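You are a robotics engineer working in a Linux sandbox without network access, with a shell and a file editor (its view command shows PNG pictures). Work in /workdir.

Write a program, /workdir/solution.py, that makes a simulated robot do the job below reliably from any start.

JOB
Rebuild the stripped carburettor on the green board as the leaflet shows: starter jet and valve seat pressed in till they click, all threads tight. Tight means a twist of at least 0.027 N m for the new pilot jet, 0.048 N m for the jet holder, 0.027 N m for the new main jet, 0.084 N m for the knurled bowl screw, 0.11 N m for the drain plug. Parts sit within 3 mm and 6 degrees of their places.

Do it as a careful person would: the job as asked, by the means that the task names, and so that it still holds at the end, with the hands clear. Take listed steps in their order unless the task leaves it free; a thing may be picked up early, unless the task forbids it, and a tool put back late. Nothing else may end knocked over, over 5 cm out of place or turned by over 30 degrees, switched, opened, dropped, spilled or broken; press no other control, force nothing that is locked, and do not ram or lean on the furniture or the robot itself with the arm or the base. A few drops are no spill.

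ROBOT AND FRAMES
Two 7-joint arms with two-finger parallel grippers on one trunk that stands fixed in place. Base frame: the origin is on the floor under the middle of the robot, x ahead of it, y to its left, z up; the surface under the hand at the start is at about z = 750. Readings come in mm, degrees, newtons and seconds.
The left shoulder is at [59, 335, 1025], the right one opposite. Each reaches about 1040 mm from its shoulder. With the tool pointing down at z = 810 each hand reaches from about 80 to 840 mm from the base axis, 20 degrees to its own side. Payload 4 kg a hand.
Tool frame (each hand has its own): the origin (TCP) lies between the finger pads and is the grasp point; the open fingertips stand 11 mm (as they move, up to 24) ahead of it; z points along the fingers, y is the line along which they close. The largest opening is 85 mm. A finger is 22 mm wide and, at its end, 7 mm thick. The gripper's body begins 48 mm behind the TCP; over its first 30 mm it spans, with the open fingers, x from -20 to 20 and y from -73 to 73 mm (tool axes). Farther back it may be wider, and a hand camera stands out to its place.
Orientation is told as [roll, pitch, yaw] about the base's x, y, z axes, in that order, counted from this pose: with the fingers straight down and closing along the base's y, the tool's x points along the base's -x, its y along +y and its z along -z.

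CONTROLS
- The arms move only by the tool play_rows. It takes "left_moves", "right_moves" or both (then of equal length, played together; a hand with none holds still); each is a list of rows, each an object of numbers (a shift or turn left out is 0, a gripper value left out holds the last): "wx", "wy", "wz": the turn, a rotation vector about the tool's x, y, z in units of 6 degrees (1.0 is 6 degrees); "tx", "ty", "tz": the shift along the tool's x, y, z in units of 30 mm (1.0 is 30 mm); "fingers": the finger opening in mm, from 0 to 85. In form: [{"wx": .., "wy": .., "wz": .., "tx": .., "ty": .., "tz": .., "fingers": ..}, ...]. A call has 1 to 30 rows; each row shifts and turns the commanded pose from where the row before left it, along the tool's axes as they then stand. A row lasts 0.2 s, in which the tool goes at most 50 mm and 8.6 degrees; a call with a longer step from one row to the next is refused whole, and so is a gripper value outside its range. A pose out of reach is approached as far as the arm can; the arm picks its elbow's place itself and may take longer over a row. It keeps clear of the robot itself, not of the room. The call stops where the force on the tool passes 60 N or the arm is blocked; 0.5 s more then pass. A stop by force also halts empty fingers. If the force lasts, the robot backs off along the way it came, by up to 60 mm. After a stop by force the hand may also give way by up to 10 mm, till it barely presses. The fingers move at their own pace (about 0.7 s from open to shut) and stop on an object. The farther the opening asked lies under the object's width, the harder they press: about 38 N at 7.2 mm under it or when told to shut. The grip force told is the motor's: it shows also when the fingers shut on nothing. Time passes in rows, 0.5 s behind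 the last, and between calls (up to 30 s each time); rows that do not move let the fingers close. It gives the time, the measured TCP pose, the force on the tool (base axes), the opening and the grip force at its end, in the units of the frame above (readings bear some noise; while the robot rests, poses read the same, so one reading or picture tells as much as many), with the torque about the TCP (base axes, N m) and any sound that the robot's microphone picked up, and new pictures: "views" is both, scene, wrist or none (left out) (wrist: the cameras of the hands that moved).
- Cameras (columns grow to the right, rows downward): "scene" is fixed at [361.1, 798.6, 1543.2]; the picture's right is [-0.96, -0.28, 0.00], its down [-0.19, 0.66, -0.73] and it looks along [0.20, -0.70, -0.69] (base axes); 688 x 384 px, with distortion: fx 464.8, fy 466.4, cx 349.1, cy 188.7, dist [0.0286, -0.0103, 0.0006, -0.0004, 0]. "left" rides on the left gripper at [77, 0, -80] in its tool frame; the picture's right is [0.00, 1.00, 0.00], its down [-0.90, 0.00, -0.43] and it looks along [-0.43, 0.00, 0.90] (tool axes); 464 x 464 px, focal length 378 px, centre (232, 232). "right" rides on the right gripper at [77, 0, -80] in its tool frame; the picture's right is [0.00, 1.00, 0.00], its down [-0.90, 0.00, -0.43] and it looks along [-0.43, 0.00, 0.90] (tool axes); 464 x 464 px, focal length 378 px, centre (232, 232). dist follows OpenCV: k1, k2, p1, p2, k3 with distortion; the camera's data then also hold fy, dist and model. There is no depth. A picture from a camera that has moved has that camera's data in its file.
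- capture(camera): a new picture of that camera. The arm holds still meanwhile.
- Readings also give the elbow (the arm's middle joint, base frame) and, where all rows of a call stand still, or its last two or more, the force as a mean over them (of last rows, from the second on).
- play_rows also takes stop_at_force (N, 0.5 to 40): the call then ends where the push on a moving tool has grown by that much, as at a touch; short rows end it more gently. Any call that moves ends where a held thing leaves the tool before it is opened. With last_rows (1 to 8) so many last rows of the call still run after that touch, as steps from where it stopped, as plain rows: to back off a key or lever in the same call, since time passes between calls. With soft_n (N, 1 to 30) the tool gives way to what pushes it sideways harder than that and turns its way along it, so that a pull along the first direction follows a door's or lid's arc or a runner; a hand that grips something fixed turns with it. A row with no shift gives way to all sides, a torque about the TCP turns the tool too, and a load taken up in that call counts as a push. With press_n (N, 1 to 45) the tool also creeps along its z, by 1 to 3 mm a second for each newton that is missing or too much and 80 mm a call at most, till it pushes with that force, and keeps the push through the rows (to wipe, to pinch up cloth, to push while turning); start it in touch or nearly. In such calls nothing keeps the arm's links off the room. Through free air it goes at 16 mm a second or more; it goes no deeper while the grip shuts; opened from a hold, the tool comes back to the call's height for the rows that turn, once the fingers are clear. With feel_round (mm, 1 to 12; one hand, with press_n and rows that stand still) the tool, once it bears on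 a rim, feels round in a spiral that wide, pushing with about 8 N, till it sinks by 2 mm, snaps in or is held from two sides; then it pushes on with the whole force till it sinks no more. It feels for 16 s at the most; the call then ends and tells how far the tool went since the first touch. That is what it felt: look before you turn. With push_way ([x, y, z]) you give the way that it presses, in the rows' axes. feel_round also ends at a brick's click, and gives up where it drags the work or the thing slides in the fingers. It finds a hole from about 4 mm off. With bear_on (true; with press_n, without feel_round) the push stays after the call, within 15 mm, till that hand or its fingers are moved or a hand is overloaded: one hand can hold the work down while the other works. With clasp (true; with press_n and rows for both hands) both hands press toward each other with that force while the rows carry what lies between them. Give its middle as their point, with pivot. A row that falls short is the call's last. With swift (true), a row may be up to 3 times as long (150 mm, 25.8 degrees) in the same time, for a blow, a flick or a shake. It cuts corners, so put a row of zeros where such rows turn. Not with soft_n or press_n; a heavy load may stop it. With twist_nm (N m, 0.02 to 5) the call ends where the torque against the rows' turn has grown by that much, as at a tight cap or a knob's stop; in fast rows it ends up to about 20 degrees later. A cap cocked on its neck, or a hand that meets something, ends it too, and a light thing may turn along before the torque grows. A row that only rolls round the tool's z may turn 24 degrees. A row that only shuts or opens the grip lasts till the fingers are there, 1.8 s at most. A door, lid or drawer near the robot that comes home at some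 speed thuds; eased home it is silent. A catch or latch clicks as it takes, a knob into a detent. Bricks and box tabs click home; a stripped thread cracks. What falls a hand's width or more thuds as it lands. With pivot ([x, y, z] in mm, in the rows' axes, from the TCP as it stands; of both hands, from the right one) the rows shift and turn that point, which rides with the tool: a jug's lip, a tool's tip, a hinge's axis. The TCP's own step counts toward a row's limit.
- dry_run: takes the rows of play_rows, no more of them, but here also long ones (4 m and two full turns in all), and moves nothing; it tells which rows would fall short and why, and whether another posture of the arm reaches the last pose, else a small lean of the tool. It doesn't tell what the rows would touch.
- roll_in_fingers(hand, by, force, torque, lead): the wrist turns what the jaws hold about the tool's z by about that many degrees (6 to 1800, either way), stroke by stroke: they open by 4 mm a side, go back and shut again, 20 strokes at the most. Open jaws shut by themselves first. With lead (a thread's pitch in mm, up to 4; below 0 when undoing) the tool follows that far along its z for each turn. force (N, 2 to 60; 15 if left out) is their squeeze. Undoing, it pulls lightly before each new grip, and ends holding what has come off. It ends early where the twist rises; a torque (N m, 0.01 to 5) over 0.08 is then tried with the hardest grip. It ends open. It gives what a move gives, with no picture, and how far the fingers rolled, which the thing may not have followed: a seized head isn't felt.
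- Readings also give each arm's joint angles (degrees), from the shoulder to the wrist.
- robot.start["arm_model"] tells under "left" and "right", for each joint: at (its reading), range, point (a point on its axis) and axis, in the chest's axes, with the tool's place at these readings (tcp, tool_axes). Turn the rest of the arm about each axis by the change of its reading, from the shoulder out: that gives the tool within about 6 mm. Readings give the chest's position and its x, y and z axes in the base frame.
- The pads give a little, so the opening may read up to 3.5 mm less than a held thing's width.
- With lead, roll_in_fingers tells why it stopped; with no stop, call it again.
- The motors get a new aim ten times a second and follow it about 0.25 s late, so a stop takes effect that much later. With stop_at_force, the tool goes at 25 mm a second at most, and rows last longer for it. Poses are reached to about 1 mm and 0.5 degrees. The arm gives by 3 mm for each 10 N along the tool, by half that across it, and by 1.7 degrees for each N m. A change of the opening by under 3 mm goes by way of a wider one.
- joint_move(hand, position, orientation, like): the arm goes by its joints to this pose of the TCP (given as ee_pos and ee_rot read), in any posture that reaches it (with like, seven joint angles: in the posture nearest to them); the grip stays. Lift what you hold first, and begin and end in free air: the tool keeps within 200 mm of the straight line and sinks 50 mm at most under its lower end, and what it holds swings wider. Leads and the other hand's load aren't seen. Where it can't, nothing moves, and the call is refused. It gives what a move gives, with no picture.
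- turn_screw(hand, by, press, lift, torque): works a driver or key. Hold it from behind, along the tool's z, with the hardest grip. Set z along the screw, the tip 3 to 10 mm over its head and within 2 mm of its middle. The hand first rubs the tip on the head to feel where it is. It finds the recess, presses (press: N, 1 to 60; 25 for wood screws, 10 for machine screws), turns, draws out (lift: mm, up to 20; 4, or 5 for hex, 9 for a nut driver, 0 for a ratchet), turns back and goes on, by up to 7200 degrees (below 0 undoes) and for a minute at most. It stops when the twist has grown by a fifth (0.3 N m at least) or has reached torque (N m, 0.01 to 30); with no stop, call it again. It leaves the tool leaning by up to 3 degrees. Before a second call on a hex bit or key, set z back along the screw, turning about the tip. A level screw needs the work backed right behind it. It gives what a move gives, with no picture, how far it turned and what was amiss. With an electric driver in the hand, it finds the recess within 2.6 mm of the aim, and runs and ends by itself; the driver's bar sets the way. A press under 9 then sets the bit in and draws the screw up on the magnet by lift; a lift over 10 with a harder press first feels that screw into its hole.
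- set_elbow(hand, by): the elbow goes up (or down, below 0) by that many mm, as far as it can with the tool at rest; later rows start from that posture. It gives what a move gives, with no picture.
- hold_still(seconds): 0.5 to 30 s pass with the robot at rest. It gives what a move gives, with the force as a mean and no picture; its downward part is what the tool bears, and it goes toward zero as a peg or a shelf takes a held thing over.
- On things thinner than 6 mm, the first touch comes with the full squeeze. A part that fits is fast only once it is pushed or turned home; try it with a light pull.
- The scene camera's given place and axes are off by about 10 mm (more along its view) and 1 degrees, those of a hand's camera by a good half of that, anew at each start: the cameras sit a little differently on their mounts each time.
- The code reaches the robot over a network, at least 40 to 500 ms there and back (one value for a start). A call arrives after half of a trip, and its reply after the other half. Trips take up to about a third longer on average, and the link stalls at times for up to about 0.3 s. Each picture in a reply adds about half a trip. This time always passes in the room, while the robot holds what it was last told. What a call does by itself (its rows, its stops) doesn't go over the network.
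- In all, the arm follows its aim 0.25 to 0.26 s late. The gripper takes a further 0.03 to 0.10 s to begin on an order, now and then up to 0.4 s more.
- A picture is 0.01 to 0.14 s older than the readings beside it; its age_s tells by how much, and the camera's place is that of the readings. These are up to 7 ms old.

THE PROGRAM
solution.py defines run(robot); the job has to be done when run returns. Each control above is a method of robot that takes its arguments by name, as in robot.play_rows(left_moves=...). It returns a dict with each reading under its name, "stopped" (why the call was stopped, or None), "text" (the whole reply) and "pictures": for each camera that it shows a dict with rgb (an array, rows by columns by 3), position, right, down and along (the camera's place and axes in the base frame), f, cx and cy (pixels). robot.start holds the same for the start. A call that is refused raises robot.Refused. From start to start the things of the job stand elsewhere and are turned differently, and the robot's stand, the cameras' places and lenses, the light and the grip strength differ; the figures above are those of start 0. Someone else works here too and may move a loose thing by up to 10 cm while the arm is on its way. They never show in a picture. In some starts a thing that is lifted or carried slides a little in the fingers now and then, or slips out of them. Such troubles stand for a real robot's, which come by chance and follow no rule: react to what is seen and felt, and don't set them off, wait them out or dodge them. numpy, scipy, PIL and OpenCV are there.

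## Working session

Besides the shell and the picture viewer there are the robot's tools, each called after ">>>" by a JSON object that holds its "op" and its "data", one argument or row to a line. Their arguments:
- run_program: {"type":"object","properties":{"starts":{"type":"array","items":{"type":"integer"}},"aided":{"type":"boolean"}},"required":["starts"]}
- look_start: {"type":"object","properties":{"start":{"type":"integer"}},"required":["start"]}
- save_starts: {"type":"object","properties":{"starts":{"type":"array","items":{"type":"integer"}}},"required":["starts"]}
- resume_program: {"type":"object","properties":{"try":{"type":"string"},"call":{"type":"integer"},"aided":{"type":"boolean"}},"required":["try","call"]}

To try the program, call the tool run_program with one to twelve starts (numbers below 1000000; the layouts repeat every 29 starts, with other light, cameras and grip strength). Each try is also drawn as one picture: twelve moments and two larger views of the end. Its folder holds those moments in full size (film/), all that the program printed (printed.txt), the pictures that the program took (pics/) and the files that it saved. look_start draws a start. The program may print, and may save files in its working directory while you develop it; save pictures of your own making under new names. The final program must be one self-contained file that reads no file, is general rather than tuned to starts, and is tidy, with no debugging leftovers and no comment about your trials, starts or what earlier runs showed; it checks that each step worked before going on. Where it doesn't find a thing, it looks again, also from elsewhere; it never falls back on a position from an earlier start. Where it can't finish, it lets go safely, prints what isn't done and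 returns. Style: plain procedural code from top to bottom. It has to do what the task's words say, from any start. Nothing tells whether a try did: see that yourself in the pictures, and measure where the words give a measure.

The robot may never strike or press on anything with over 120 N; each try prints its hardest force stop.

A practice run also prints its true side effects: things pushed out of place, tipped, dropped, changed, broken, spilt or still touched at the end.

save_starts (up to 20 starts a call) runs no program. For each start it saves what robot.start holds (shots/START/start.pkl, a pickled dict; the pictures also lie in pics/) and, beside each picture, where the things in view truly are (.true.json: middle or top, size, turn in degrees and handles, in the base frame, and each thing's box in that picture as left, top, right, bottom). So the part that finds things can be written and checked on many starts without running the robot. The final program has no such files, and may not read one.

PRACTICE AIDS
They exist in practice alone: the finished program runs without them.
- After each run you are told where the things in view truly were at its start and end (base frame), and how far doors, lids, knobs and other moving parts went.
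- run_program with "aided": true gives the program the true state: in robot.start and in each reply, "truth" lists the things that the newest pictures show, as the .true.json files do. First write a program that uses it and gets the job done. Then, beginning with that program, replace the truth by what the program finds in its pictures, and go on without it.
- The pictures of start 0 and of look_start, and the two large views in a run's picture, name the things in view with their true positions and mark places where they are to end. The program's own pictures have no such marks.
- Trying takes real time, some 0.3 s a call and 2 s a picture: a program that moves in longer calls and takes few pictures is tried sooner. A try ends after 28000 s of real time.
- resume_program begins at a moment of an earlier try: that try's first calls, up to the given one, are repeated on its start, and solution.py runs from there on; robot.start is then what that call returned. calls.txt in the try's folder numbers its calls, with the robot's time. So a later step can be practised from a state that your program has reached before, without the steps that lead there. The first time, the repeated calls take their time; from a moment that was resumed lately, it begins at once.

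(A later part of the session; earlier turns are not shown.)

>>> {"op": "run_program", "data": {
  "starts": [290,291,296,302,293,294,301,303,307,312,297,317],
  "aided": true
}}

```text
start 290: the program ran to its end; ended at 534 s after 382 calls; force stops 0; side effects: none; picture: runs/027_start290/film.png
truly, at the start (base frame, mm): stripped carburettor body middle [508.0, -23.0, 830.0], turned 150.0 degrees; twin float middle [610.0, 263.0, 769.0], turned 177.0 degrees; jet baffle middle [626.0, -50.0, 768.0], turned -175.0 degrees; bowl gasket middle [655.0, -180.0, 772.0], turned -90.0 degrees; washed float bowl middle [484.0, -199.0, 786.0], turned 60.0 degrees; copper washer middle [605.0, -262.0, 772.0], turned -90.0 degrees; intake collar middle [521.0, -285.0, 787.0], turned 180.0 degrees; new pilot jet middle [648.0, 173.0, 769.0], turned 62.0 degrees; starter jet middle [488.0, 129.0, 772.0], turned 110.0 degrees; float valve seat middle [635.0, 47.0, 769.0], turned 62.0 degrees; jet holder middle [643.0, -18.0, 771.0], turned -62.0 degrees; new main jet middle [677.0, 255.0, 768.0], turned 114.0 degrees; drain plug middle [583.0, -335.0, 771.0], turned -56.0 degrees; knurled bowl screw middle [675.0, -262.0, 793.0], turned -90.0 degrees; knurled bowl screw middle [675.0, -307.0, 793.0], turned -90.0 degrees; green job board middle [590.0, -40.0, 780.0], turned -90.0 degrees
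truly, at the end (base frame, mm): stripped carburettor body middle [508.0, -23.0, 830.0], turned 150.0 degrees; float needle middle [661.0, 151.0, 770.0], turned -109.0 degrees; twin float middle [610.0, 263.0, 769.0], turned 178.0 degrees; jet baffle middle [626.0, -50.0, 768.0], turned -175.0 degrees; bowl gasket middle [655.0, -180.0, 772.0], turned -90.0 degrees; washed float bowl middle [484.0, -199.0, 786.0], turned 60.0 degrees; copper washer middle [605.0, -262.0, 772.0], turned -90.0 degrees; intake collar middle [521.0, -285.0, 787.0], turned 180.0 degrees; new pilot jet middle [648.0, 173.0, 769.0], turned 62.0 degrees; starter jet middle [540.0, -20.0, 877.0], turned 84.0 degrees; float valve seat middle [524.0, -33.0, 878.0], turned 127.0 degrees; jet holder middle [643.0, -18.0, 771.0], turned -62.0 degrees; drain plug middle [583.0, -335.0, 771.0], turned -56.0 degrees; knurled bowl screw middle [675.0, -262.0, 793.0], turned -90.0 degrees; knurled bowl screw middle [675.0, -307.0, 793.0], turned -90.0 degrees
truly, parts that move: fuel tap lever turns from 0 (shut) to 90 (open) degrees: 0 at the start, 0 to 0 on the way, 0 at the end
533 Not fitted: pilot jet, jet holder, main jet, float needle, jet baffle, twin float, gasket, float bowl, first screw, second screw, copper washer, drain plug, intake collar.

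start 291: the program ran to its end; ended at 554 s after 408 calls; force stops 0; side effects: none; picture: runs/027_start291/film.png
truly, at the start (base frame, mm): stripped carburettor body middle [615.0, -44.0, 830.0], turned -90.0 degrees; float needle middle [462.0, -139.0, 758.0], turned 104.0 degrees; twin float middle [485.0, 91.0, 774.0], turned 100.0 degrees; jet baffle middle [621.0, 112.0, 768.0], turned -101.0 degrees; bowl gasket middle [655.0, -180.0, 772.0], turned -90.0 degrees; washed float bowl middle [483.0, -371.0, 779.0], turned -16.0 degrees; copper washer middle [605.0, -262.0, 772.0], turned -90.0 degrees; intake collar middle [521.0, -285.0, 787.0], turned 180.0 degrees; new pilot jet middle [609.0, 73.0, 769.0], turned -84.0 degrees; starter jet middle [488.0, -74.0, 772.0], turned -24.0 degrees; float valve seat middle [458.0, -64.0, 757.0], turned 59.0 degrees; jet holder middle [668.0, 57.0, 771.0], turned 64.0 degrees; new main jet middle [686.0, 111.0, 768.0], turned 84.0 degrees; drain plug middle [662.0, -383.0, 759.0], turned -83.0 degrees; knurled bowl screw middle [675.0, -262.0, 793.0], turned -90.0 degrees; knurled bowl screw middle [675.0, -307.0, 793.0], turned -90.0 degrees
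truly, at the end (base frame, mm): stripped carburettor body middle [616.0, -44.0, 830.0], turned -90.0 degrees; float needle middle [462.0, -139.0, 758.0], turned 104.0 degrees; twin float middle [486.0, 91.0, 774.0], turned 100.0 degrees; jet baffle middle [621.0, 112.0, 768.0], turned -101.0 degrees; bowl gasket middle [655.0, -180.0, 772.0], turned -90.0 degrees; washed float bowl middle [483.0, -371.0, 779.0], turned -16.0 degrees; copper washer middle [605.0, -262.0, 772.0], turned -90.0 degrees; intake collar middle [521.0, -285.0, 787.0], turned 180.0 degrees; new pilot jet middle [609.0, 73.0, 769.0], turned -84.0 degrees; starter jet middle [597.0, -18.0, 877.0], turned -139.0 degrees; float valve seat middle [615.0, -25.0, 879.0], turned 57.0 degrees; jet holder middle [668.0, 57.0, 771.0], turned 64.0 degrees; drain plug middle [662.0, -383.0, 759.0], turned -83.0 degrees; knurled bowl screw middle [675.0, -262.0, 793.0], turned -90.0 degrees; knurled bowl screw middle [675.0, -307.0, 793.0], turned -90.0 degrees
truly, parts that move: fuel tap lever turns from 0 (shut) to 90 (open) degrees: 0 at the start, 0 to 0 on the way, 0 at the end
554 Not fitted: pilot jet, jet holder, main jet, float needle, jet baffle, twin float, gasket, float bowl, first screw, second screw, copper washer, drain plug, intake collar.

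start 296: the program ran to its end; ended at 487 s after 297 calls; force stops 0; side effects: none; picture: runs/027_start296/film.png
truly, at the start (base frame, mm): stripped carburettor body middle [581.0, 19.0, 830.0], turned -121.0 degrees; twin float middle [708.0, 197.0, 774.0], turned -70.0 degrees; jet baffle middle [691.0, 137.0, 768.0], turned -16.0 degrees; bowl gasket middle [705.0, -130.0, 772.0], turned -90.0 degrees; washed float bowl middle [558.0, -317.0, 781.0], turned 57.0 degrees; copper washer middle [655.0, -212.0, 772.0], turned -90.0 degrees; intake collar middle [571.0, -235.0, 787.0], turned 180.0 degrees; new pilot jet middle [683.0, -41.0, 769.0], turned -165.0 degrees; starter jet middle [538.0, 265.0, 772.0], turned 159.0 degrees; float valve seat middle [557.0, 216.0, 769.0], turned 142.0 degrees; jet holder middle [717.0, 290.0, 771.0], turned 176.0 degrees; new main jet middle [486.0, -201.0, 756.0], turned -145.0 degrees; drain plug middle [645.0, -351.0, 759.0], turned -120.0 degrees; knurled bowl screw middle [725.0, -212.0, 793.0], turned -90.0 degrees; knurled bowl screw middle [725.0, -257.0, 793.0], turned -90.0 degrees
truly, at the end (base frame, mm): stripped carburettor body middle [581.0, 19.0, 830.0], turned -121.0 degrees; twin float middle [708.0, 196.0, 774.0], turned -70.0 degrees; jet baffle middle [691.0, 137.0, 768.0], turned -16.0 degrees; bowl gasket middle [705.0, -130.0, 772.0], turned -90.0 degrees; washed float bowl middle [558.0, -318.0, 781.0], turned 57.0 degrees; intake collar middle [571.0, -235.0, 787.0], turned 180.0 degrees; starter jet middle [578.0, 51.0, 877.0], turned 143.0 degrees; float valve seat middle [591.0, 36.0, 879.0], turned -151.0 degrees; drain plug middle [645.0, -351.0, 759.0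], turned -120.0 degrees; knurled bowl screw middle [725.0, -212.0, 793.0], turned -90.0 degrees; knurled bowl screw middle [725.0, -257.0, 793.0], turned -90.0 degrees
truly, parts that move: fuel tap lever turns from 0 (shut) to 90 (open) degrees: 0 at the start, 0 to 0 on the way, 0 at the end
487 Not fitted: pilot jet, jet holder, main jet, float needle, jet baffle, twin float, gasket, float bowl, first screw, second screw, copper washer, drain plug, intake collar.

start 302: the program ran to its end; ended at 416 s after 275 calls; force stops 0; side effects: none; picture: runs/027_start302/film.png
truly, at the start (base frame, mm): stripped carburettor body middle [615.0, 6.0, 830.0], turned -90.0 degrees; float needle middle [530.0, 4.0, 770.0], turned 137.0 degrees; twin float middle [641.0, 359.0, 762.0], turned -40.0 degrees; jet baffle middle [452.0, 166.0, 756.0], turned 96.0 degrees; bowl gasket middle [655.0, -130.0, 772.0], turned -90.0 degrees; washed float bowl middle [558.0, -131.0, 786.0], turned -90.0 degrees; copper washer middle [605.0, -212.0, 772.0], turned -90.0 degrees; intake collar middle [521.0, -235.0, 787.0], turned 180.0 degrees; new pilot jet middle [435.0, 92.0, 757.0], turned 106.0 degrees; starter jet middle [661.0, 204.0, 772.0], turned 105.0 degrees; float valve seat middle [518.0, 306.0, 769.0], turned -139.0 degrees; jet holder middle [495.0, 81.0, 771.0], turned -115.0 degrees; new main jet middle [484.0, -120.0, 768.0], turned -107.0 degrees; drain plug middle [626.0, -340.0, 759.0], turned 61.0 degrees; knurled bowl screw middle [675.0, -212.0, 793.0], turned -90.0 degrees; knurled bowl screw middle [675.0, -257.0, 793.0], turned -90.0 degrees
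truly, at the end (base frame, mm): stripped carburettor body middle [615.0, 6.0, 830.0], turned -90.0 degrees; float needle middle [530.0, 4.0, 770.0], turned 137.0 degrees; twin float middle [641.0, 359.0, 762.0], turned -40.0 degrees; jet baffle middle [452.0, 166.0, 756.0], turned 96.0 degrees; bowl gasket middle [655.0, -130.0, 772.0], turned -90.0 degrees; washed float bowl middle [558.0, -131.0, 786.0], turned -90.0 degrees; copper washer middle [605.0, -212.0, 772.0], turned -90.0 degrees; intake collar middle [521.0, -235.0, 787.0], turned 180.0 degrees; new pilot jet middle [435.0, 92.0, 757.0], turned 106.0 degrees; starter jet middle [597.0, 32.0, 879.0], turned -167.0 degrees; float valve seat middle [616.0, 24.0, 879.0], turned -106.0 degrees; jet holder middle [495.0, 81.0, 771.0], turned -115.0 degrees; new main jet middle [484.0, -120.0, 768.0], turned -107.0 degrees; drain plug middle [626.0, -340.0, 759.0], turned 61.0 degrees; knurled bowl screw middle [675.0, -212.0, 793.0], turned -90.0 degrees; knurled bowl screw middle [675.0, -257.0, 793.0], turned -90.0 degrees
truly, parts that move: fuel tap lever turns from 0 (shut) to 90 (open) degrees: 0 at the start, 0 to 0 on the way, 0 at the end
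416 Not fitted: pilot jet, jet holder, main jet, float needle, jet baffle, twin float, gasket, float bowl, first screw, second screw, copper washer, drain plug, intake collar.

start 293: the program ran to its end; ended at 800 s after 369 calls; force stops 0; side effects: none; picture: runs/027_start293/film.png
truly, at the start (base frame, mm): stripped carburettor body middle [665.0, 6.0, 830.0], turned -90.0 degrees; float needle middle [495.0, 49.0, 758.0], turned -44.0 degrees; twin float middle [520.0, 138.0, 774.0], turned 75.0 degrees; jet baffle middle [693.0, 180.0, 768.0], turned 151.0 degrees; bowl gasket middle [705.0, -130.0, 772.0], turned -90.0 degrees; washed float bowl middle [554.0, 3.0, 786.0], turned 94.0 degrees; copper washer middle [655.0, -212.0, 772.0], turned -90.0 degrees; intake collar middle [571.0, -235.0, 787.0], turned 180.0 degrees; new pilot jet middle [606.0, 322.0, 757.0], turned 90.0 degrees; starter jet middle [722.0, 298.0, 772.0], turned 152.0 degrees; float valve seat middle [704.0, 91.0, 769.0], turned 37.0 degrees; jet holder middle [519.0, 293.0, 771.0], turned 98.0 degrees; new main jet middle [545.0, -132.0, 768.0], turned 39.0 degrees; drain plug middle [575.0, -103.0, 771.0], turned 18.0 degrees; knurled bowl screw middle [725.0, -212.0, 793.0], turned -90.0 degrees; knurled bowl screw middle [725.0, -257.0, 793.0], turned -90.0 degrees
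truly, at the end (base frame, mm): stripped carburettor body middle [638.0, -1.0, 830.0], turned -90.0 degrees; float needle middle [495.0, 49.0, 758.0], turned -44.0 degrees; jet baffle middle [693.0, 180.0, 768.0], turned 151.0 degrees; bowl gasket middle [638.0, 3.0, 867.0], turned -90.0 degrees; washed float bowl middle [638.0, 3.0, 891.0], turned 90.0 degrees; intake collar middle [638.0, -57.0, 839.0], turned 180.0 degrees; starter jet middle [722.0, 298.0, 772.0], turned 152.0 degrees; float valve seat middle [704.0, 91.0, 769.0], turned 37.0 degrees; jet holder middle [519.0, 293.0, 771.0], turned 98.0 degrees; new main jet middle [545.0, -132.0, 768.0], turned 39.0 degrees; drain plug middle [638.0, 3.0, 917.0], turned 150.0 degrees; knurled bowl screw middle [638.0, -43.0, 891.0], turned -144.0 degrees; knurled bowl screw middle [638.0, 49.0, 891.0], turned -111.0 degrees
truly, parts that move: fuel tap lever turns from 0 (shut) to 90 (open) degrees: 0 at the start, 0 to 0 on the way, 0 at the end
800 Not fitted: starter jet, pilot jet, valve seat, jet holder, main jet, float needle, jet baffle.

start 294: the program ran to its end; ended at 809 s after 417 calls; force stops 0; side effects: none; picture: runs/027_start294/film.png
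truly, at the start (base frame, mm): stripped carburettor body middle [707.0, 33.0, 830.0], turned -12.0 degrees; float needle middle [708.0, 142.0, 770.0], turned 142.0 degrees; twin float middle [727.0, 301.0, 774.0], turned -98.0 degrees; jet baffle middle [607.0, 305.0, 768.0], turned -138.0 degrees; bowl gasket middle [705.0, -130.0, 772.0], turned -90.0 degrees; washed float bowl middle [552.0, -131.0, 786.0], turned -70.0 degrees; copper washer middle [655.0, -212.0, 772.0], turned -90.0 degrees; intake collar middle [571.0, -235.0, 787.0], turned -180.0 degrees; new pilot jet middle [585.0, 334.0, 757.0], turned 98.0 degrees; starter jet middle [675.0, 323.0, 760.0], turned 5.0 degrees; float valve seat middle [579.0, 10.0, 769.0], turned -64.0 degrees; jet holder middle [576.0, 97.0, 771.0], turned -165.0 degrees; new main jet middle [495.0, 3.0, 756.0], turned 158.0 degrees; drain plug middle [539.0, 21.0, 771.0], turned 89.0 degrees; knurled bowl screw middle [725.0, -212.0, 793.0], turned -90.0 degrees; knurled bowl screw middle [725.0, -257.0, 793.0], turned -90.0 degrees
truly, at the end (base frame, mm): stripped carburettor body middle [635.0, 10.0, 830.0], turned -72.0 degrees; jet baffle middle [607.0, 305.0, 768.0], turned -138.0 degrees; bowl gasket middle [634.0, 14.0, 867.0], turned -71.0 degrees; washed float bowl middle [634.0, 14.0, 891.0], turned -71.0 degrees; copper washer middle [635.0, 14.0, 915.0], turned -72.0 degrees; intake collar middle [653.0, -43.0, 839.0], turned -162.0 degrees; new pilot jet middle [585.0, 334.0, 757.0], turned 98.0 degrees; starter jet middle [675.0, 323.0, 760.0], turned 5.0 degrees; float valve seat middle [537.0, 130.0, 769.0], turned -63.0 degrees; jet holder middle [576.0, 97.0, 771.0], turned -165.0 degrees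; new main jet middle [495.0, 3.0, 756.0], turned 158.0 degrees; drain plug middle [634.0, 14.0, 917.0], turned -27.0 degrees; knurled bowl screw middle [649.0, -30.0, 891.0], turned -136.0 degrees; knurled bowl screw middle [619.0, 58.0, 891.0], turned -124.0 degrees
truly, parts that move: fuel tap lever turns from 0 (shut) to 90 (open) degrees: -0 at the start, -0 to -0 on the way, -0 at the end
718 Trouble with the intake collar: the body is not where it was.
809 Not fitted: starter jet, pilot jet, valve seat, jet holder, main jet, float needle, jet baffle.

start 301: the program ran to its end; ended at 835 s after 464 calls; force stops 0; side effects: none; picture: runs/027_start301/film.png
truly, at the start (base frame, mm): stripped carburettor body middle [665.0, 6.0, 830.0], turned -90.0 degrees; float needle middle [619.0, 266.0, 770.0], turned -117.0 degrees; twin float middle [520.0, 35.0, 774.0], turned 76.0 degrees; jet baffle middle [638.0, 134.0, 768.0], turned 28.0 degrees; bowl gasket middle [705.0, -130.0, 772.0], turned -90.0 degrees; washed float bowl middle [578.0, -145.0, 786.0], turned 70.0 degrees; copper washer middle [655.0, -212.0, 772.0], turned -90.0 degrees; intake collar middle [571.0, -235.0, 787.0], turned 180.0 degrees; new pilot jet middle [740.0, 79.0, 769.0], turned -27.0 degrees; starter jet middle [574.0, 86.0, 772.0], turned -145.0 degrees; float valve seat middle [706.0, 120.0, 769.0], turned -92.0 degrees; jet holder middle [543.0, 233.0, 771.0], turned 82.0 degrees; new main jet middle [589.0, 49.0, 768.0], turned 11.0 degrees; drain plug middle [518.0, -314.0, 759.0], turned 46.0 degrees; knurled bowl screw middle [725.0, -212.0, 793.0], turned -90.0 degrees; knurled bowl screw middle [725.0, -257.0, 793.0], turned -90.0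 degrees
truly, at the end (base frame, mm): stripped carburettor body middle [642.0, -2.0, 830.0], turned -89.0 degrees; jet baffle middle [638.0, 134.0, 768.0], turned 28.0 degrees; bowl gasket middle [642.0, 1.0, 867.0], turned -89.0 degrees; washed float bowl middle [642.0, 1.0, 891.0], turned 91.0 degrees; intake collar middle [643.0, -59.0, 839.0], turned -179.0 degrees; starter jet middle [574.0, 86.0, 772.0], turned -145.0 degrees; float valve seat middle [706.0, 120.0, 769.0], turned -92.0 degrees; jet holder middle [543.0, 233.0, 771.0], turned 82.0 degrees; new main jet middle [535.0, 145.0, 768.0], turned 73.0 degrees; drain plug middle [642.0, 1.0, 917.0], turned -83.0 degrees; knurled bowl screw middle [643.0, -44.0, 891.0], turned -139.0 degrees; knurled bowl screw middle [641.0, 48.0, 891.0], turned -118.0 degrees
truly, parts that move: fuel tap lever turns from 0 (shut) to 90 (open) degrees: 0 at the start, 0 to 0 on the way, 0 at the end
187 Trouble with the twin float: it does not go in.
835 Not fitted: starter jet, pilot jet, valve seat, jet holder, main jet, float needle, jet baffle.

start 303: the program ran to its end; ended at 745 s after 363 calls; force stops 0; side effects: none; picture: runs/027_start303/film.png
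truly, at the start (base frame, mm): stripped carburettor body middle [707.0, -25.0, 830.0], turned 116.0 degrees; float needle middle [584.0, 238.0, 770.0], turned 44.0 degrees; twin float middle [741.0, 188.0, 774.0], turned 103.0 degrees; jet baffle middle [640.0, 325.0, 756.0], turned -125.0 degrees; bowl gasket middle [705.0, -180.0, 772.0], turned -90.0 degrees; washed float bowl middle [554.0, -134.0, 786.0], turned -172.0 degrees; copper washer middle [655.0, -262.0, 772.0], turned -90.0 degrees; intake collar middle [571.0, -285.0, 787.0], turned 180.0 degrees; new pilot jet middle [674.0, 274.0, 754.0], turned 180.0 degrees; starter jet middle [495.0, -16.0, 760.0], turned 87.0 degrees; float valve seat middle [633.0, 123.0, 769.0], turned 138.0 degrees; jet holder middle [612.0, 79.0, 771.0], turned 14.0 degrees; new main jet middle [662.0, 144.0, 768.0], turned 83.0 degrees; drain plug middle [586.0, -38.0, 771.0], turned -82.0 degrees; knurled bowl screw middle [725.0, -262.0, 793.0], turned -90.0 degrees; knurled bowl screw middle [725.0, -307.0, 793.0], turned -90.0 degrees
truly, at the end (base frame, mm): stripped carburettor body middle [660.0, -43.0, 830.0], turned 116.0 degrees; twin float middle [662.0, -48.0, 883.0], turned 116.0 degrees; jet baffle middle [640.0, 325.0, 756.0], turned -125.0 degrees; bowl gasket middle [662.0, -47.0, 867.0], turned -64.0 degrees; washed float bowl middle [662.0, -47.0, 891.0], turned 116.0 degrees; intake collar middle [636.0, 7.0, 839.0], turned -154.0 degrees; starter jet middle [495.0, -16.0, 760.0], turned 87.0 degrees; float valve seat middle [633.0, 122.0, 769.0], turned 138.0 degrees; jet holder middle [612.0, 78.0, 771.0], turned 14.0 degrees; new main jet middle [662.0, 143.0, 768.0], turned 83.0 degrees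; drain plug middle [662.0, -47.0, 917.0], turned 83.0 degrees; knurled bowl screw middle [642.0, -6.0, 891.0], turned -126.0 degrees; knurled bowl screw middle [682.0, -88.0, 891.0], turned -136.0 degrees
truly, parts that move: fuel tap lever turns from 0 (shut) to 90 (open) degrees: 0 at the start, 0 to 0 on the way, -0 at the end
745 Not fitted: starter jet, pilot jet, valve seat, jet holder, main jet, float needle, jet baffle.

start 307: the program ran to its end; ended at 886 s after 473 calls; force stops 0; side effects: none; picture: runs/027_start307/film.png
truly, at the start (base frame, mm): stripped carburettor body middle [613.0, 110.0, 830.0], turned -27.0 degrees; twin float middle [666.0, 381.0, 774.0], turned 0.0 degrees; jet baffle middle [720.0, 84.0, 768.0], turned 118.0 degrees; bowl gasket middle [742.0, -47.0, 772.0], turned -91.0 degrees; washed float bowl middle [571.0, -41.0, 786.0], turned 112.0 degrees; copper washer middle [691.0, -128.0, 772.0], turned -91.0 degrees; intake collar middle [607.0, -150.0, 787.0], turned 179.0 degrees; new pilot jet middle [762.0, 433.0, 757.0], turned 29.0 degrees; starter jet middle [749.0, 211.0, 772.0], turned -68.0 degrees; float valve seat middle [663.0, 211.0, 769.0], turned -48.0 degrees; jet holder middle [719.0, 238.0, 771.0], turned -76.0 degrees; new main jet middle [570.0, 370.0, 768.0], turned 137.0 degrees; drain plug middle [615.0, -199.0, 771.0], turned 154.0 degrees; knurled bowl screw middle [761.0, -129.0, 793.0], turned -91.0 degrees; knurled bowl screw middle [760.0, -174.0, 793.0], turned -91.0 degrees; green job board middle [679.0, 94.0, 780.0], turned -91.0 degrees
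truly, at the end (base frame, mm): stripped carburettor body middle [620.0, 33.0, 830.0], turned -57.0 degrees; float needle middle [723.0, 281.0, 770.0], turned 76.0 degrees; twin float middle [618.0, 38.0, 883.0], turned -57.0 degrees; jet baffle middle [720.0, 84.0, 768.0], turned 118.0 degrees; bowl gasket middle [618.0, 37.0, 867.0], turned 123.0 degrees; copper washer middle [619.0, 36.0, 915.0], turned -132.0 degrees; intake collar middle [651.0, -14.0, 839.0], turned -147.0 degrees; new pilot jet middle [762.0, 433.0, 757.0], turned 29.0 degrees; starter jet middle [749.0, 211.0, 772.0], turned -68.0 degrees; float valve seat middle [663.0, 210.0, 769.0], turned -48.0 degrees; jet holder middle [719.0, 238.0, 771.0], turned -76.0 degrees
truly, parts that move: fuel tap lever turns from 0 (shut) to 90 (open) degrees: 0 at the start, 0 to 0 on the way, 0 at the end
264 Trouble with the gasket: it does not go in.
886 Not fitted: starter jet, pilot jet, valve seat, jet holder, main jet, float needle, jet baffle.

start 312: the program ran to its end; ended at 883 s after 459 calls; force stops 0; side effects: none; picture: runs/027_start312/film.png
truly, at the start (base frame, mm): stripped carburettor body middle [719.0, 120.0, 830.0], turned -94.0 degrees; twin float middle [722.0, 275.0, 774.0], turned -39.0 degrees; jet baffle middle [614.0, 424.0, 756.0], turned -38.0 degrees; bowl gasket middle [705.0, -30.0, 772.0], turned -90.0 degrees; washed float bowl middle [538.0, 106.0, 786.0], turned -77.0 degrees; copper washer middle [655.0, -112.0, 772.0], turned -90.0 degrees; intake collar middle [571.0, -135.0, 787.0], turned 180.0 degrees; new pilot jet middle [541.0, 440.0, 757.0], turned -107.0 degrees; starter jet middle [551.0, 292.0, 772.0], turned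 125.0 degrees; float valve seat middle [549.0, 354.0, 769.0], turned 118.0 degrees; jet holder middle [606.0, 354.0, 771.0], turned 141.0 degrees; new main jet middle [500.0, 305.0, 756.0], turned 78.0 degrees; drain plug middle [574.0, -2.0, 771.0], turned -83.0 degrees; knurled bowl screw middle [725.0, -112.0, 793.0], turned -90.0 degrees; knurled bowl screw middle [725.0, -157.0, 793.0], turned -90.0 degrees; green job board middle [640.0, 110.0, 780.0], turned -90.0 degrees
truly, at the end (base frame, mm): stripped carburettor body middle [585.0, 93.0, 830.0], turned -95.0 degrees; jet baffle middle [614.0, 424.0, 756.0], turned -38.0 degrees; bowl gasket middle [586.0, 97.0, 867.0], turned -95.0 degrees; washed float bowl middle [586.0, 96.0, 891.0], turned 84.0 degrees; intake collar middle [580.0, 37.0, 839.0], turned 175.0 degrees; new pilot jet middle [541.0, 440.0, 757.0], turned -107.0 degrees; float valve seat middle [549.0, 353.0, 769.0], turned 119.0 degrees; new main jet middle [500.0, 305.0, 756.0], turned 78.0 degrees; drain plug middle [586.0, 96.0, 917.0], turned 99.0 degrees; knurled bowl screw middle [581.0, 51.0, 891.0], turned -135.0 degrees; knurled bowl screw middle [590.0, 142.0, 891.0], turned -71.0 degrees
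truly, parts that move: fuel tap lever turns from 0 (shut) to 90 (open) degrees: -0 at the start, -0 to -0 on the way, -0 at the end
883 Not fitted: starter jet, pilot jet, valve seat, jet holder, main jet, float needle, jet baffle.

start 297: the program ran to its end; ended at 472 s after 314 calls; force stops 0; side effects: none; picture: runs/027_start297/film.png
truly, at the start (base frame, mm): stripped carburettor body middle [677.0, 62.0, 830.0], turned -88.0 degrees; float needle middle [447.0, 323.0, 758.0], turned 119.0 degrees; twin float middle [511.0, 407.0, 762.0], turned -134.0 degrees; jet baffle middle [480.0, 287.0, 768.0], turned 78.0 degrees; bowl gasket middle [655.0, -80.0, 772.0], turned -90.0 degrees; washed float bowl middle [637.0, 213.0, 786.0], turned -10.0 degrees; copper washer middle [605.0, -162.0, 772.0], turned -90.0 degrees; intake collar middle [521.0, -185.0, 787.0], turned 180.0 degrees; new pilot jet middle [632.0, 370.0, 757.0], turned 3.0 degrees; starter jet middle [534.0, 65.0, 772.0], turned 139.0 degrees; float valve seat middle [476.0, 51.0, 769.0], turned 112.0 degrees; jet holder middle [577.0, 270.0, 771.0], turned 0.0 degrees; new main jet middle [578.0, 335.0, 768.0], turned -179.0 degrees; drain plug middle [469.0, -146.0, 771.0], turned -51.0 degrees; knurled bowl screw middle [675.0, -162.0, 793.0], turned -90.0 degrees; knurled bowl screw middle [675.0, -207.0, 793.0], turned -90.0 degrees
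truly, at the end (base frame, mm): stripped carburettor body middle [617.0, 45.0, 830.0], turned -87.0 degrees; bowl gasket middle [617.0, 49.0, 867.0], turned 93.0 degrees; washed float bowl middle [617.0, 49.0, 892.0], turned -87.0 degrees; copper washer middle [605.0, -162.0, 772.0], turned -90.0 degrees; intake collar middle [521.0, -185.0, 787.0], turned 180.0 degrees; starter jet middle [534.0, 65.0, 772.0], turned 139.0 degrees; float valve seat middle [476.0, 51.0, 769.0], turned 112.0 degrees; jet holder middle [577.0, 270.0, 771.0], turned 0.0 degrees; drain plug middle [469.0, -146.0, 771.0], turned -51.0 degrees; knurled bowl screw middle [675.0, -162.0, 793.0], turned -66.0 degrees; knurled bowl screw middle [675.0, -207.0, 793.0], turned -90.0 degrees; emery stick middle [894.0, -170.0, 753.0], turned 8.0 degrees; brake shoe middle [832.0, -54.0, 762.0], turned 162.0 degrees; fuel tap lever middle [750.0, 3.0, 759.0], turned to -0.0 degrees (shut 0.0, open 90.0); green job board middle [590.0, 60.0, 780.0], turned -90.0 degrees; fuel tap middle [774.0, 36.0, 763.0], turned -96.0 degrees
truly, parts that move: fuel tap lever turns from 0 (shut) to 90 (open) degrees: 0 at the start, 0 to 0 on the way, -0 at the end
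127 Trouble with the twin float: the fingers did not get it.
425 Trouble with the first screw: it does not go in.
CRASH

start 317: the program ran to its end; ended at 807 s after 416 calls; force stops 0; side effects: none; picture: runs/027_start317/film.png
truly, at the start (base frame, mm): stripped carburettor body middle [535.0, 93.0, 830.0], turned -176.0 degrees; float needle middle [409.0, 291.0, 758.0], turned 157.0 degrees; twin float middle [538.0, 322.0, 774.0], turned 167.0 degrees; jet baffle middle [445.0, 406.0, 756.0], turned -153.0 degrees; bowl gasket middle [605.0, -80.0, 772.0], turned -90.0 degrees; washed float bowl middle [449.0, -67.0, 786.0], turned -116.0 degrees; copper washer middle [555.0, -162.0, 772.0], turned -90.0 degrees; intake collar middle [471.0, -185.0, 787.0], turned 180.0 degrees; new pilot jet middle [434.0, 212.0, 769.0], turned -3.0 degrees; starter jet middle [628.0, 203.0, 772.0], turned 93.0 degrees; float valve seat middle [509.0, 390.0, 757.0], turned 2.0 degrees; jet holder middle [392.0, 101.0, 759.0], turned 5.0 degrees; new main jet middle [565.0, 10.0, 768.0], turned 0.0 degrees; drain plug middle [461.0, -231.0, 771.0], turned -63.0 degrees; knurled bowl screw middle [625.0, -162.0, 793.0], turned -90.0 degrees; knurled bowl screw middle [625.0, -207.0, 793.0], turned -90.0 degrees
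truly, at the end (base frame, mm): stripped carburettor body middle [535.0, 93.0, 830.0], turned -176.0 degrees; float needle middle [409.0, 291.0, 758.0], turned 157.0 degrees; twin float middle [539.0, 94.0, 883.0], turned -176.0 degrees; jet baffle middle [445.0, 406.0, 756.0], turned -153.0 degrees; bowl gasket middle [539.0, 93.0, 867.0], turned -176.0 degrees; washed float bowl middle [539.0, 93.0, 891.0], turned -176.0 degrees; intake collar middle [479.0, 89.0, 839.0], turned -86.0 degrees; new pilot jet middle [434.0, 212.0, 769.0], turned -3.0 degrees; starter jet middle [628.0, 203.0, 772.0], turned 93.0 degrees; float valve seat middle [509.0, 390.0, 757.0], turned 2.0 degrees; jet holder middle [392.0, 101.0, 759.0], turned 5.0 degrees; new main jet middle [565.0, 10.0, 768.0], turned 0.0 degrees; drain plug middle [539.0, 93.0, 917.0], turned -134.0 degrees; knurled bowl screw middle [493.0, 90.0, 891.0], turned -126.0 degrees; knurled bowl screw middle [585.0, 96.0, 891.0], turned -94.0 degrees; carburettor leaflet middle [780.0, 430.0, 883.0], turned -90.0 degrees
truly, parts that move: fuel tap lever turns from 0 (shut) to 90 (open) degrees: 0 at the start, 0 to 0 on the way, 0 at the end
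610 Trouble with the drain plug: it does not go in.
807 Not fitted: starter jet, pilot jet, valve seat, jet holder, main jet, float needle, jet baffle.
```

```bash
cd /workdir; W=420 ./lg 290 | grep -v "grip #\|body #\|calibrate\|survey\|search\|inspect" | sed 's/^ //'
```

```text
== /workdir/runs/027_start290
51.9 body (([511.1, -25.1, 762.1]), -210) 0.64 (([508., -23., 830.]), 0, 150.0)
82.8 zero rows [[-1.08 -1.4 -1.4 -1.4]
[3.93 4.31 4.31 4.31]
[0.2 0. 0.1 0.1]]
95.8 steps 0 [[-1.61 -1.68 -0.65 0.25 0.04 0.11 0.41 0.47 -0.63 -0.49 -0.49 -1.88 -3. -2.79]
[3.48 3.55 3.11 2.82 2.91 2.83 3.87 3.79 4.17 4.16 4.16 3.64 3.88 3.79]
[0.2 0.2 0.2 0.3 0.2 1.3 1.2 1.2 0.3 0.4 0.4 0.3 0.3 0.5]]
109.0 steps 1 [[-2.79 -2.79 -2.42 -2.28 -2.28 -2.76 -2.04 -2.17 -2.17 -2.32 -2.94 -1.65 -3.06 -2.4]
[3.79 3.79 4.75 4.74 4.74 6.56 5.08 5.23 5.23 4.32 3.66 3.05 2.4 2.55]
[0.4 0.5 0.4 0.3 0.4 0.8 0.3 0.4 0.3 0.6 1.5 0.4 0.1 1.3]]
122.1 steps 2 [[-2.47 -2.75 -2.79 -2.79 -2.79 -2.86 -2.84 -2.91 -2.63 -2.71 -2.71 -2.49 -2.57 -2.57]
[2.63 1.87 2.23 2.23 2.23 2.17 2.45 2.38 2.36 2.3 2.3 2.35 2.28 2.28]
[1.3 2.3 2.5 2.6 2.6 3.5 2.8 2.8 1.6 1.6 1.6 0.7 0.7 0.7]]
133.0 one [[0.57 -0.65 0.7 0.41 -0.1]
[0.87 -0.16 0.72 -0.18 -0.35]
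[0.1 0.9 -1.1 0.1 -0.8]]
147.3 slow [[0.01 -0.43 0.44 -0.45 1.35]
[0.14 -0.88 1.03 0.54 -1.61]
[1.3 0.6 0.6 0.1 0.6]]
161.8 still [[-1.25 -0.45 -0.12 0.09 0.58]
[1.17 0.54 0.29 0.21 -0.69]
[-0.6 1.7 0.3 0.1 1.]]
175.4 guard [[-0.14 -0.05 1.32 -0.58 1.13]
[0.01 0.22 0.45 -0.09 -0.1]
[0.6 -0.6 -0.3 0.4 1.]]
180.2 TAKE starter jet left cost 2.4 lean 0 u 130 grip [6. 0. 36.4] 
203.8 advance True foot [-23.6 -19.3 7.4] F [-0.9 0.2 -1.1]
212.3 HEARD snap
212.3 advance False foot [-22.7 -19.1 1.1] F [0.1 0.1 2.5]
216.1 HEARD pop
216.1 regrip [0.1 0. -0.2]
232.1 pull 0.0:0[snap] 0.1:-4 0.1:-4 5.4:3[pop] 3.7:-0 4.6:0 4.5:-0 5.9:0 7.1:0 7.0:0 7.8:0 8.9:0 F [-0.2 -0.2 0.3]
256.2 push 1.1:0 2.2:-1 2.9:-0 2.8:-1 3.3:-1 4.5:0 5.2:-0 5.1:0 6.5:0 7.5:-0 8.2:-1 8.4:-2 9.0:-2[snap] 9.0:-2 9.0:-2 9.0:-2 9.0:-5 9.0:-7 F [-0.2 1.5 7.1]
259.7 HEARD pop
259.7 regrip [-1. 0.6 -0.2]
261.1 pull 0.0:5[snap] F [-1.1 -0.3 4.6]
264.1 regrip [-0.3 0. 0.]
271.1 side 0.0:1 0.1:-1 0.2:-1 0.3:-2 0.9:-3 F [2.8 -1.5 3.4]
283.1 side back 0.4:3 0.5:1 0.7:1 0.8:-1 0.8:-1 0.8:-1 0.9:-3 0.9:-3 1.0:-6 F [-5.8 2.6 5.5]
286.2 regrip [-0.5 0.8 0.3]
287.5 pull 0.0:4 F [-5. 4. 4.4]
290.6 regrip [-0.8 0.3 -0.9]
292.9 top press
301.7 advance touched [-0.2 0.6 -0.2]
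305.0 after [0.2 0.1 -0.4]
313.1 regrip [-1.8 1.2 0.1]
322.6 pull 0.0:0 0.8:1[pop] 1.8:-0 3.0:0 2.8:-0 4.4:-1 F [0. -0.2 -0.6]
327.2 regrip [0.9 -0.8 1.2]
334.3 seen #25 starter jet merit 0.58 miss [0.1 0.5 0.2] tilt 0.4 yaw 5 true miss [0.2 0.7 1.6] T0
376.9 TAKE valve seat right cost 6.9 lean 0 u 219 grip [-3.3 0. 31.4] 
399.5 advance True foot [-15.5 -0. 6.7] F [-0.3 -0.3 0.7]
402.6 regrip [0.9 -0.2 0.1]
418.6 pull 0.0:-1 1.3:-0 2.7:1 2.6:-0 3.3:1 4.6:-1 4.5:1 5.8:-0 5.7:-1 6.7:0 7.7:-0 7.9:0 F [-0.2 0.3 0.2]
442.6 push 0.0:0 1.1:-1 0.9:-0 2.1:-0 3.2:0 3.1:1 4.0:-1 4.6:-2 4.8:-3 7.3:0 7.2:1 7.6:-1 7.6:-2 7.6:-5 7.6:-4 7.6:-6 7.6:-7 7.6:-7 F [-1.2 -0.3 7.1]
445.7 regrip [0.6 0.4 -0.8]
447.0 pull -1.1:5[snap] F [-1.4 -0.2 4.9]
452.2 regrip [-0.5 -0.1 0.4]
458.9 side 0.1:-3 0.1:-2 0.2:-5 0.4:-7 0.4:-6 F [-3.8 -4.2 3.5]
471.0 side back 0.0:7 -0.7:3[pop] -0.1:3[snap] -0.1:3 -0.1:3 0.0:1 0.0:-0 0.5:-2 0.9:-2 F [0.3 2.2 -0.3]
474.8 HEARD pop
474.8 regrip [1.1 0.8 -0.3]
482.8 pull 0.0:-0 1.3:1 1.4:0 2.9:-0 3.7:-0 4.7:0 F [-0.1 0.5 0.4]
486.4 regrip [0.8 1.1 1.6]
488.9 top press
495.8 advance touched [-1.6 1.6 -0.7]
498.2 HEARD snap
499.3 after [0.3 -0.4 0.4]
505.0 HEARD snap
507.0 HEARD pop
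509.3 HEARD pop
509.3 regrip [0.1 0.2 0.4]
514.6 pull -0.1:0 -0.1:-3[snap] -0.1:-2 -0.1:-6 F [0.2 0.9 -6.]
517.9 regrip [0.2 0.4 0.4]
525.1 seen #39 valve seat merit 0.74 miss [-0.1 -0. -0.5] tilt 0.5 yaw 1 true miss [0.1 0.5 0.6] T0
533.4 PRINT Not fitted: pilot jet, jet holder, main jet, float needle, jet baffle, twin float, gasket, float bowl, first screw, second screw, copper washer, drain plug, intake collar.
533.4 end real 907 cpu 36 pics 39
```

```bash
cd /workdir; for s in 291 296 302; do W=420 ./lg $s | grep -v "grip #\|body #\|calibrate\|survey\|search\|inspect\|body ((\|PRINT" | sed 's/^ //' | awk '/TAKE starter/{p=1} p' | sed 's/ F \[.*\]$//' ; done; awk '$2>76 && $2<84' runs/027_start290/joints.txt | cut -c1-150
```

```text
182.2 TAKE starter jet right cost 2.6 lean 0 u 224 grip [6. 0. 36.4] 
207.2 advance True foot [-21.8 -18.6 7.]
215.1 HEARD snap
215.1 advance False foot [-22. -18.8 1.2]
217.4 pressed [-6. -3.6 12.7]
220.3 regrip [0.8 -0.8 0.1]
235.6 pull -0.1:11 -0.1:12 -0.1:9 -0.1:10 -0.1:8 -0.1:8 -0.1:8 0.0:5 0.0:4 0.0:3 0.0:3 0.0:2
252.2 push -0.1:-4 -0.1:-4 -0.1:-5 -0.1:-6 -0.1:-7 -0.1:-8 -0.1:-9 -0.1:-10 -0.1:-9 0.0:-12 0.0:-12 0.0:-12 0.1:-15
258.2 HEARD pop
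258.2 regrip [0.8 0.3 -0.3]
263.3 pull 1.3:1 1.8:0 3.1:0 3.7:-1
267.6 regrip [0.3 0. -0.7]
273.9 side 0.5:-2 0.6:-1 0.7:-2 0.9:-2 1.1:-4
285.4 side back -0.0:4 0.2:3 0.3:1 0.9:1 1.4:-1 1.7:-1 1.9:-3 1.9:-1 2.0:-3
288.8 regrip [0. 0.5 0.3]
296.5 pull 0.8:0 0.6:0 1.8:0 3.0:1 3.9:-0 3.8:-0
299.9 regrip [0.4 0.7 -0.7]
302.1 top press
309.7 advance touched [-0.5 0.1 1.]
312.8 after [0.1 -1. -0.5]
320.3 regrip [0.5 -0.4 0.7]
328.0 pull 0.0:1 1.1:-0 2.0:0 2.0:1 3.0:-1 3.2:-1
334.0 regrip [-0.6 -1.1 0.3]
340.6 seen #25 starter jet merit 0.60 miss [-0.3 0.3 -0.2] tilt 0.9 yaw 0 true miss [-0.7 0.2 0.9] T0
346.3 TAKE valve seat right cost 4.6 lean 0 u 145 grip [8. 0. 31.4] -> relay [484.9 5.4 763.]
371.3 advance True foot [485.1 5.5 762.3]
371.3 release foot [-44.9 -130.8 -103.5] [-0.4 -0.5 1.1]
377.6 TAKE valve seat right cost 6.7 lean 0 u 82 grip [-3.3 0. 31.4] 
399.1 advance True foot [-15.6 -0.2 8.2]
401.6 HEARD snap
401.6 pressed [-3.8 -2.3 13.4]
405.8 HEARD snap
408.1 regrip [0.3 0.6 2.5]
424.2 pull 0.0:0 0.0:-2 0.0:-6 2.9:0[pop] 3.7:-1 4.5:1 4.4:1 5.5:-0 6.1:-0 7.2:-0 7.0:-0 8.2:0
447.1 push 1.1:0 0.9:-0 2.3:0 2.2:-0 3.3:-0 3.2:-0 4.3:0 5.2:0 6.6:-1 6.5:-1 7.0:-0 7.2:-1 8.2:-2[snap] 8.2:-3 8.2:-3 8.3:-4 8.3:-4 8.3:-6
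450.1 regrip [-0.1 0.4 0.]
451.4 pull -0.1:4
454.3 regrip [0.7 -0.6 1.3]
460.7 side 0.0:-1 0.0:-1 0.1:-3 0.2:-5 0.2:-4
472.2 side back 0.0:3 0.0:3 0.1:1 0.1:1 0.2:-1 0.2:-1 0.2:-3 0.3:-3 0.4:-4
473.9 HEARD pop
474.8 HEARD snap
478.8 HEARD pop
478.8 regrip [1.1 -0.2 0.3]
486.4 pull 1.3:1 1.3:1 1.8:-1 2.8:0 4.0:-0 3.8:0
489.4 HEARD pop
492.4 regrip [-0.5 0. 0.]
494.6 top press
507.1 advance touched [0.7 -0.5 -0.1]
510.3 after [0.5 -0.3 -0.3]
525.6 regrip [-0.9 -0.8 0.3]
533.2 pull 0.9:-1 1.0:1 2.0:-1 3.0:-1 4.1:0 5.3:-1
539.1 regrip [-0.7 1.1 -0.1]
546.2 seen #34 valve seat merit 0.67 miss [-0.1 -0.3 1.1] tilt 0.5 yaw -0 true miss [0.4 -0.7 0.9] T0
553.6 end real 946 cpu 56 pics 34
102.7 TAKE starter jet left cost 2.4 lean 0 u 173 grip [6. 0. 36.4] 
128.8 HEARD snap
128.8 advance False foot [-21.9 -18.8 1.4]
133.1 regrip [-0.6 1.4 0.6]
151.5 pull 0.0:0 1.2:0[pop] 2.1:0 2.3:-0 2.9:-0 4.1:-1 4.0:0 5.3:0 6.3:-0 7.2:1 7.3:-1 8.3:-0
179.1 push 0.9:0 2.1:1 2.0:-0 2.8:-0 3.8:0 3.9:-0 5.0:-0 6.1:0 7.0:-1 7.0:-0 7.2:-2 8.3:-2[snap] 8.3:-2 8.3:-3 8.3:-4 8.3:-5 8.3:-6 8.3:-7
182.6 regrip [-0.3 -0.1 0.2]
184.1 pull 0.0:7
189.8 regrip [0.2 0.1 -0.7]
197.5 side 0.0:-1 0.6:-1[pop] 0.6:-2 0.5:-3[snap] 0.5:-4
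211.3 side back 0.1:3 0.2:3 0.3:2 0.3:2 0.4:2 0.5:-2 0.5:-2 0.5:-3 0.6:-4
214.8 regrip [-0.1 0.5 -0.2]
223.9 pull 0.1:0 0.1:-2 0.1:-1 0.1:-3 4.4:-1[pop] 4.4:0
228.1 regrip [0.5 0.3 0.8]
230.7 top press
240.1 advance touched [-0.6 0.4 0.9]
243.7 after [0. 0.6 -0.8]
256.1 regrip [-0.3 -0.6 0.]
265.2 pull 0.9:-0 0.9:0 2.8:0 3.7:-0 3.6:1 4.5:1
270.5 regrip [-0.7 0.5 0.]
278.5 seen #24 starter jet merit 0.62 miss [0.2 0.5 0.4] tilt 0.2 yaw 2 true miss [0. 0.4 1.2] T0
285.1 TAKE valve seat left cost 7.3 lean 0 u 14 grip [-3.3 0. 31.4] 
316.5 advance True foot [-15.3 0.9 9.4]
326.6 advance True foot [-16. 0.2 7.8]
330.8 regrip [-0.7 1. 0.]
349.1 pull 0.0:0 1.0:0 1.9:-1 3.2:0 2.9:-0 4.0:0 4.8:-0 5.8:-1 6.9:0 7.5:-0 8.8:0 8.6:0
376.7 push -0.1:-1 1.0:0 2.2:0 3.2:0 3.1:0 4.1:0 5.1:0 5.5:-0 5.7:-1 6.0:-3 7.9:-1 8.6:-1 8.6:-1 8.8:-3 9.6:-4[snap] 9.6:-4 9.6:-3 9.6:-6
384.8 HEARD pop
384.8 regrip [-1.7 0. 0.9]
390.9 pull -0.1:-0 1.3:1 2.3:-1 2.2:-0
393.9 HEARD snap
395.5 regrip [-0.3 -0.1 0.4]
403.1 side 0.3:-1 0.4:-3 0.6:-4 0.9:-6 1.0:-7
416.8 side back -0.0:6 0.0:4 0.4:1 0.4:1 0.6:-0 1.0:-2 1.1:-3 1.1:-2 1.3:-5
418.9 HEARD pop
420.5 regrip [0.5 -0.1 -0.5]
429.7 pull 0.2:1 0.2:-0 0.3:0 1.0:-1 1.7:-2 4.2:0
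433.8 regrip [-0.2 -0.6 -0.3]
436.5 top press
443.0 HEARD snap
446.6 after [0.2 1. -1.]
451.6 HEARD snap
456.7 HEARD pop
456.7 regrip [-0.3 1.3 0.7]
465.9 pull 0.0:1 1.6:1 2.2:-1 3.1:-1 3.6:-1 5.1:-0
470.0 regrip [0.4 -0.7 0.3]
471.6 HEARD pop
478.2 seen #31 valve seat merit 0.71 miss [-0.4 -0.1 0.6] tilt 0.4 yaw 1 true miss [-0.7 0.1 1.4] T0
486.6 end real 903 cpu 44 pics 31
87.9 TAKE starter jet left cost 2.6 lean 0 u 177 grip [6. 0. 36.4] 
113.2 HEARD snap
113.2 advance True foot [-21.9 -18.6 1.3]
115.6 pressed [-4. 2.5 13.3]
118.8 regrip [-0.3 -0.8 -1.]
135.6 pull 0.0:12 -0.1:11 -0.1:10 -0.1:9 -0.1:10 -0.1:8 -0.1:6 -0.1:5 -0.1:4 -0.1:5 -0.1:4 -0.1:3
155.1 push 0.0:-2 0.0:-3 0.0:-5 0.0:-5 0.0:-6 0.0:-8 0.0:-7 0.0:-10 0.0:-11 0.1:-12 0.1:-12 0.2:-13 0.5:-14 0.6:-14
160.5 HEARD pop
160.5 regrip [0.1 -0.8 2.3]
166.1 pull 0.0:0 0.1:0 1.0:-0 2.1:-0
173.2 regrip [0. -0.4 0.7]
180.2 side -0.0:0 0.8:-2 1.0:-3 1.0:-3 1.2:-5
192.8 side back 0.3:3 0.3:3 0.4:2 0.5:2 0.9:-1 1.2:-3 1.3:-2 1.3:-2 1.9:-4
197.8 regrip [-0.4 -0.6 0.]
206.2 pull 0.0:0 1.2:-0 1.1:0 2.0:2 3.3:-0 4.1:0
209.9 regrip [-0.2 -0.4 -0.3]
212.5 top press
221.0 advance touched [0.2 0.2 1.3]
224.4 after [0.1 1.2 -1.4]
235.6 regrip [-0.3 0.1 0.3]
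244.0 pull 1.1:0 2.1:0 2.0:-1 2.9:-0 2.8:0 4.0:-0
247.6 regrip [0.3 -1.3 0.6]
255.3 seen #24 starter jet merit 0.62 miss [-0.1 0.5 0.5] tilt 0.6 yaw 11 true miss [0. 0.5 1.2] T0
262.8 TAKE valve seat left cost 6.7 lean 0 u 64 grip [-3.3 0. 31.4] 
290.4 HEARD snap
290.4 advance True foot [-15.6 0. 5.1]
292.9 pressed [-3.2 3.9 13.3]
296.1 regrip [-0.9 -0.4 0.9]
297.5 pull -0.1:14
300.3 push 0.1:-14 0.6:-15
307.5 regrip [1.4 -0.3 -0.1]
311.7 pull 0.0:-2 0.0:-2 0.0:-5
312.9 HEARD pop
315.3 regrip [-0.1 -0.6 -0.6]
322.3 side 0.0:0 0.6:-3 0.8:-3 0.8:-4 1.1:-6
334.8 side back 0.2:3 0.1:3 0.4:1 0.4:1 0.5:1 1.0:-1 1.4:-3 1.5:-3 1.6:-4
342.2 regrip [0.8 0.2 0.9]
350.6 pull 1.3:0 1.1:1 2.0:0 3.0:-0 3.6:-1 3.5:-0
354.4 regrip [-0.2 -0.8 1.]
356.8 top press
364.6 advance touched [0.4 0.2 0.3]
367.0 HEARD snap
368.0 after [1. -0.2 -0.3]
374.5 HEARD snap
379.5 HEARD pop
381.8 regrip [1.6 0.3 -0.1]
391.8 pull 0.0:-2 0.0:-4 1.7:-0[pop] 3.1:-1 3.9:-0 3.8:0
394.2 HEARD snap
395.2 HEARD pop
398.6 regrip [0.1 -0.8 1.1]
406.7 seen #30 valve seat merit 0.70 miss [0. 0.1 1.1] tilt 0.7 yaw -2 true miss [0.4 0.3 1.1] T0
415.8 end real 795 cpu 33 pics 30
right 77.0 [398.8, -540.8, 1012.4] [0.2, -0.1, -121.0] [-34.3, 14.4, -2.9, 96.2, 0.9, 69.3, 90.2] 85.6 [-0.1, 0.0, -0.1] [-0.03, -0.01, -0.02]
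left 80.0 [518.3, 203.7, 979.8] [0.1, 0.0, 40.3] [3.6, 27.2, -18.1, 85.1, 8.8, 69.2, 116.8] 84.9 [-0.9, 0.7, 0.4] [0.0, 0.01, 0.02]
left 80.9 [518.3, 204.2, 980.0] [0.0, 0.0, 40.4] [3.4, 27.1, -18.1, 85.2, 8.7, 69.1, 116.9] 84.9 [-0.7, 0.0, 0.0] [-0.01, -0.02, -0.01]
left 81.9 [518.3, 204.2, 979.9] [0.0, 0.0, 40.4] [3.4, 27.1, -18.1, 85.2, 8.7, 69.1, 116.9] 84.9 [0.1, -0.6, 0.1] [-0.03, 0.02, 0.0]
left 82.8 [518.3, 204.2, 979.9] [0.0, 0.0, 40.4] [3.5, 27.1, -18.1, 85.2, 8.7, 69.1, 116.9] 84.9 [0.0, -1.0, -0.1] [-0.01, -0.01, 0.02]
left 83.7 [519.0, 203.7, 979.8] [0.0, 0.0, 40.4] [3.5, 27.2, -18.1, 85.0, 8.7, 69.2, 116.8] 84.9 [0.7, -0.1, -0.1] [0.0, -0.01, -0.02]
```

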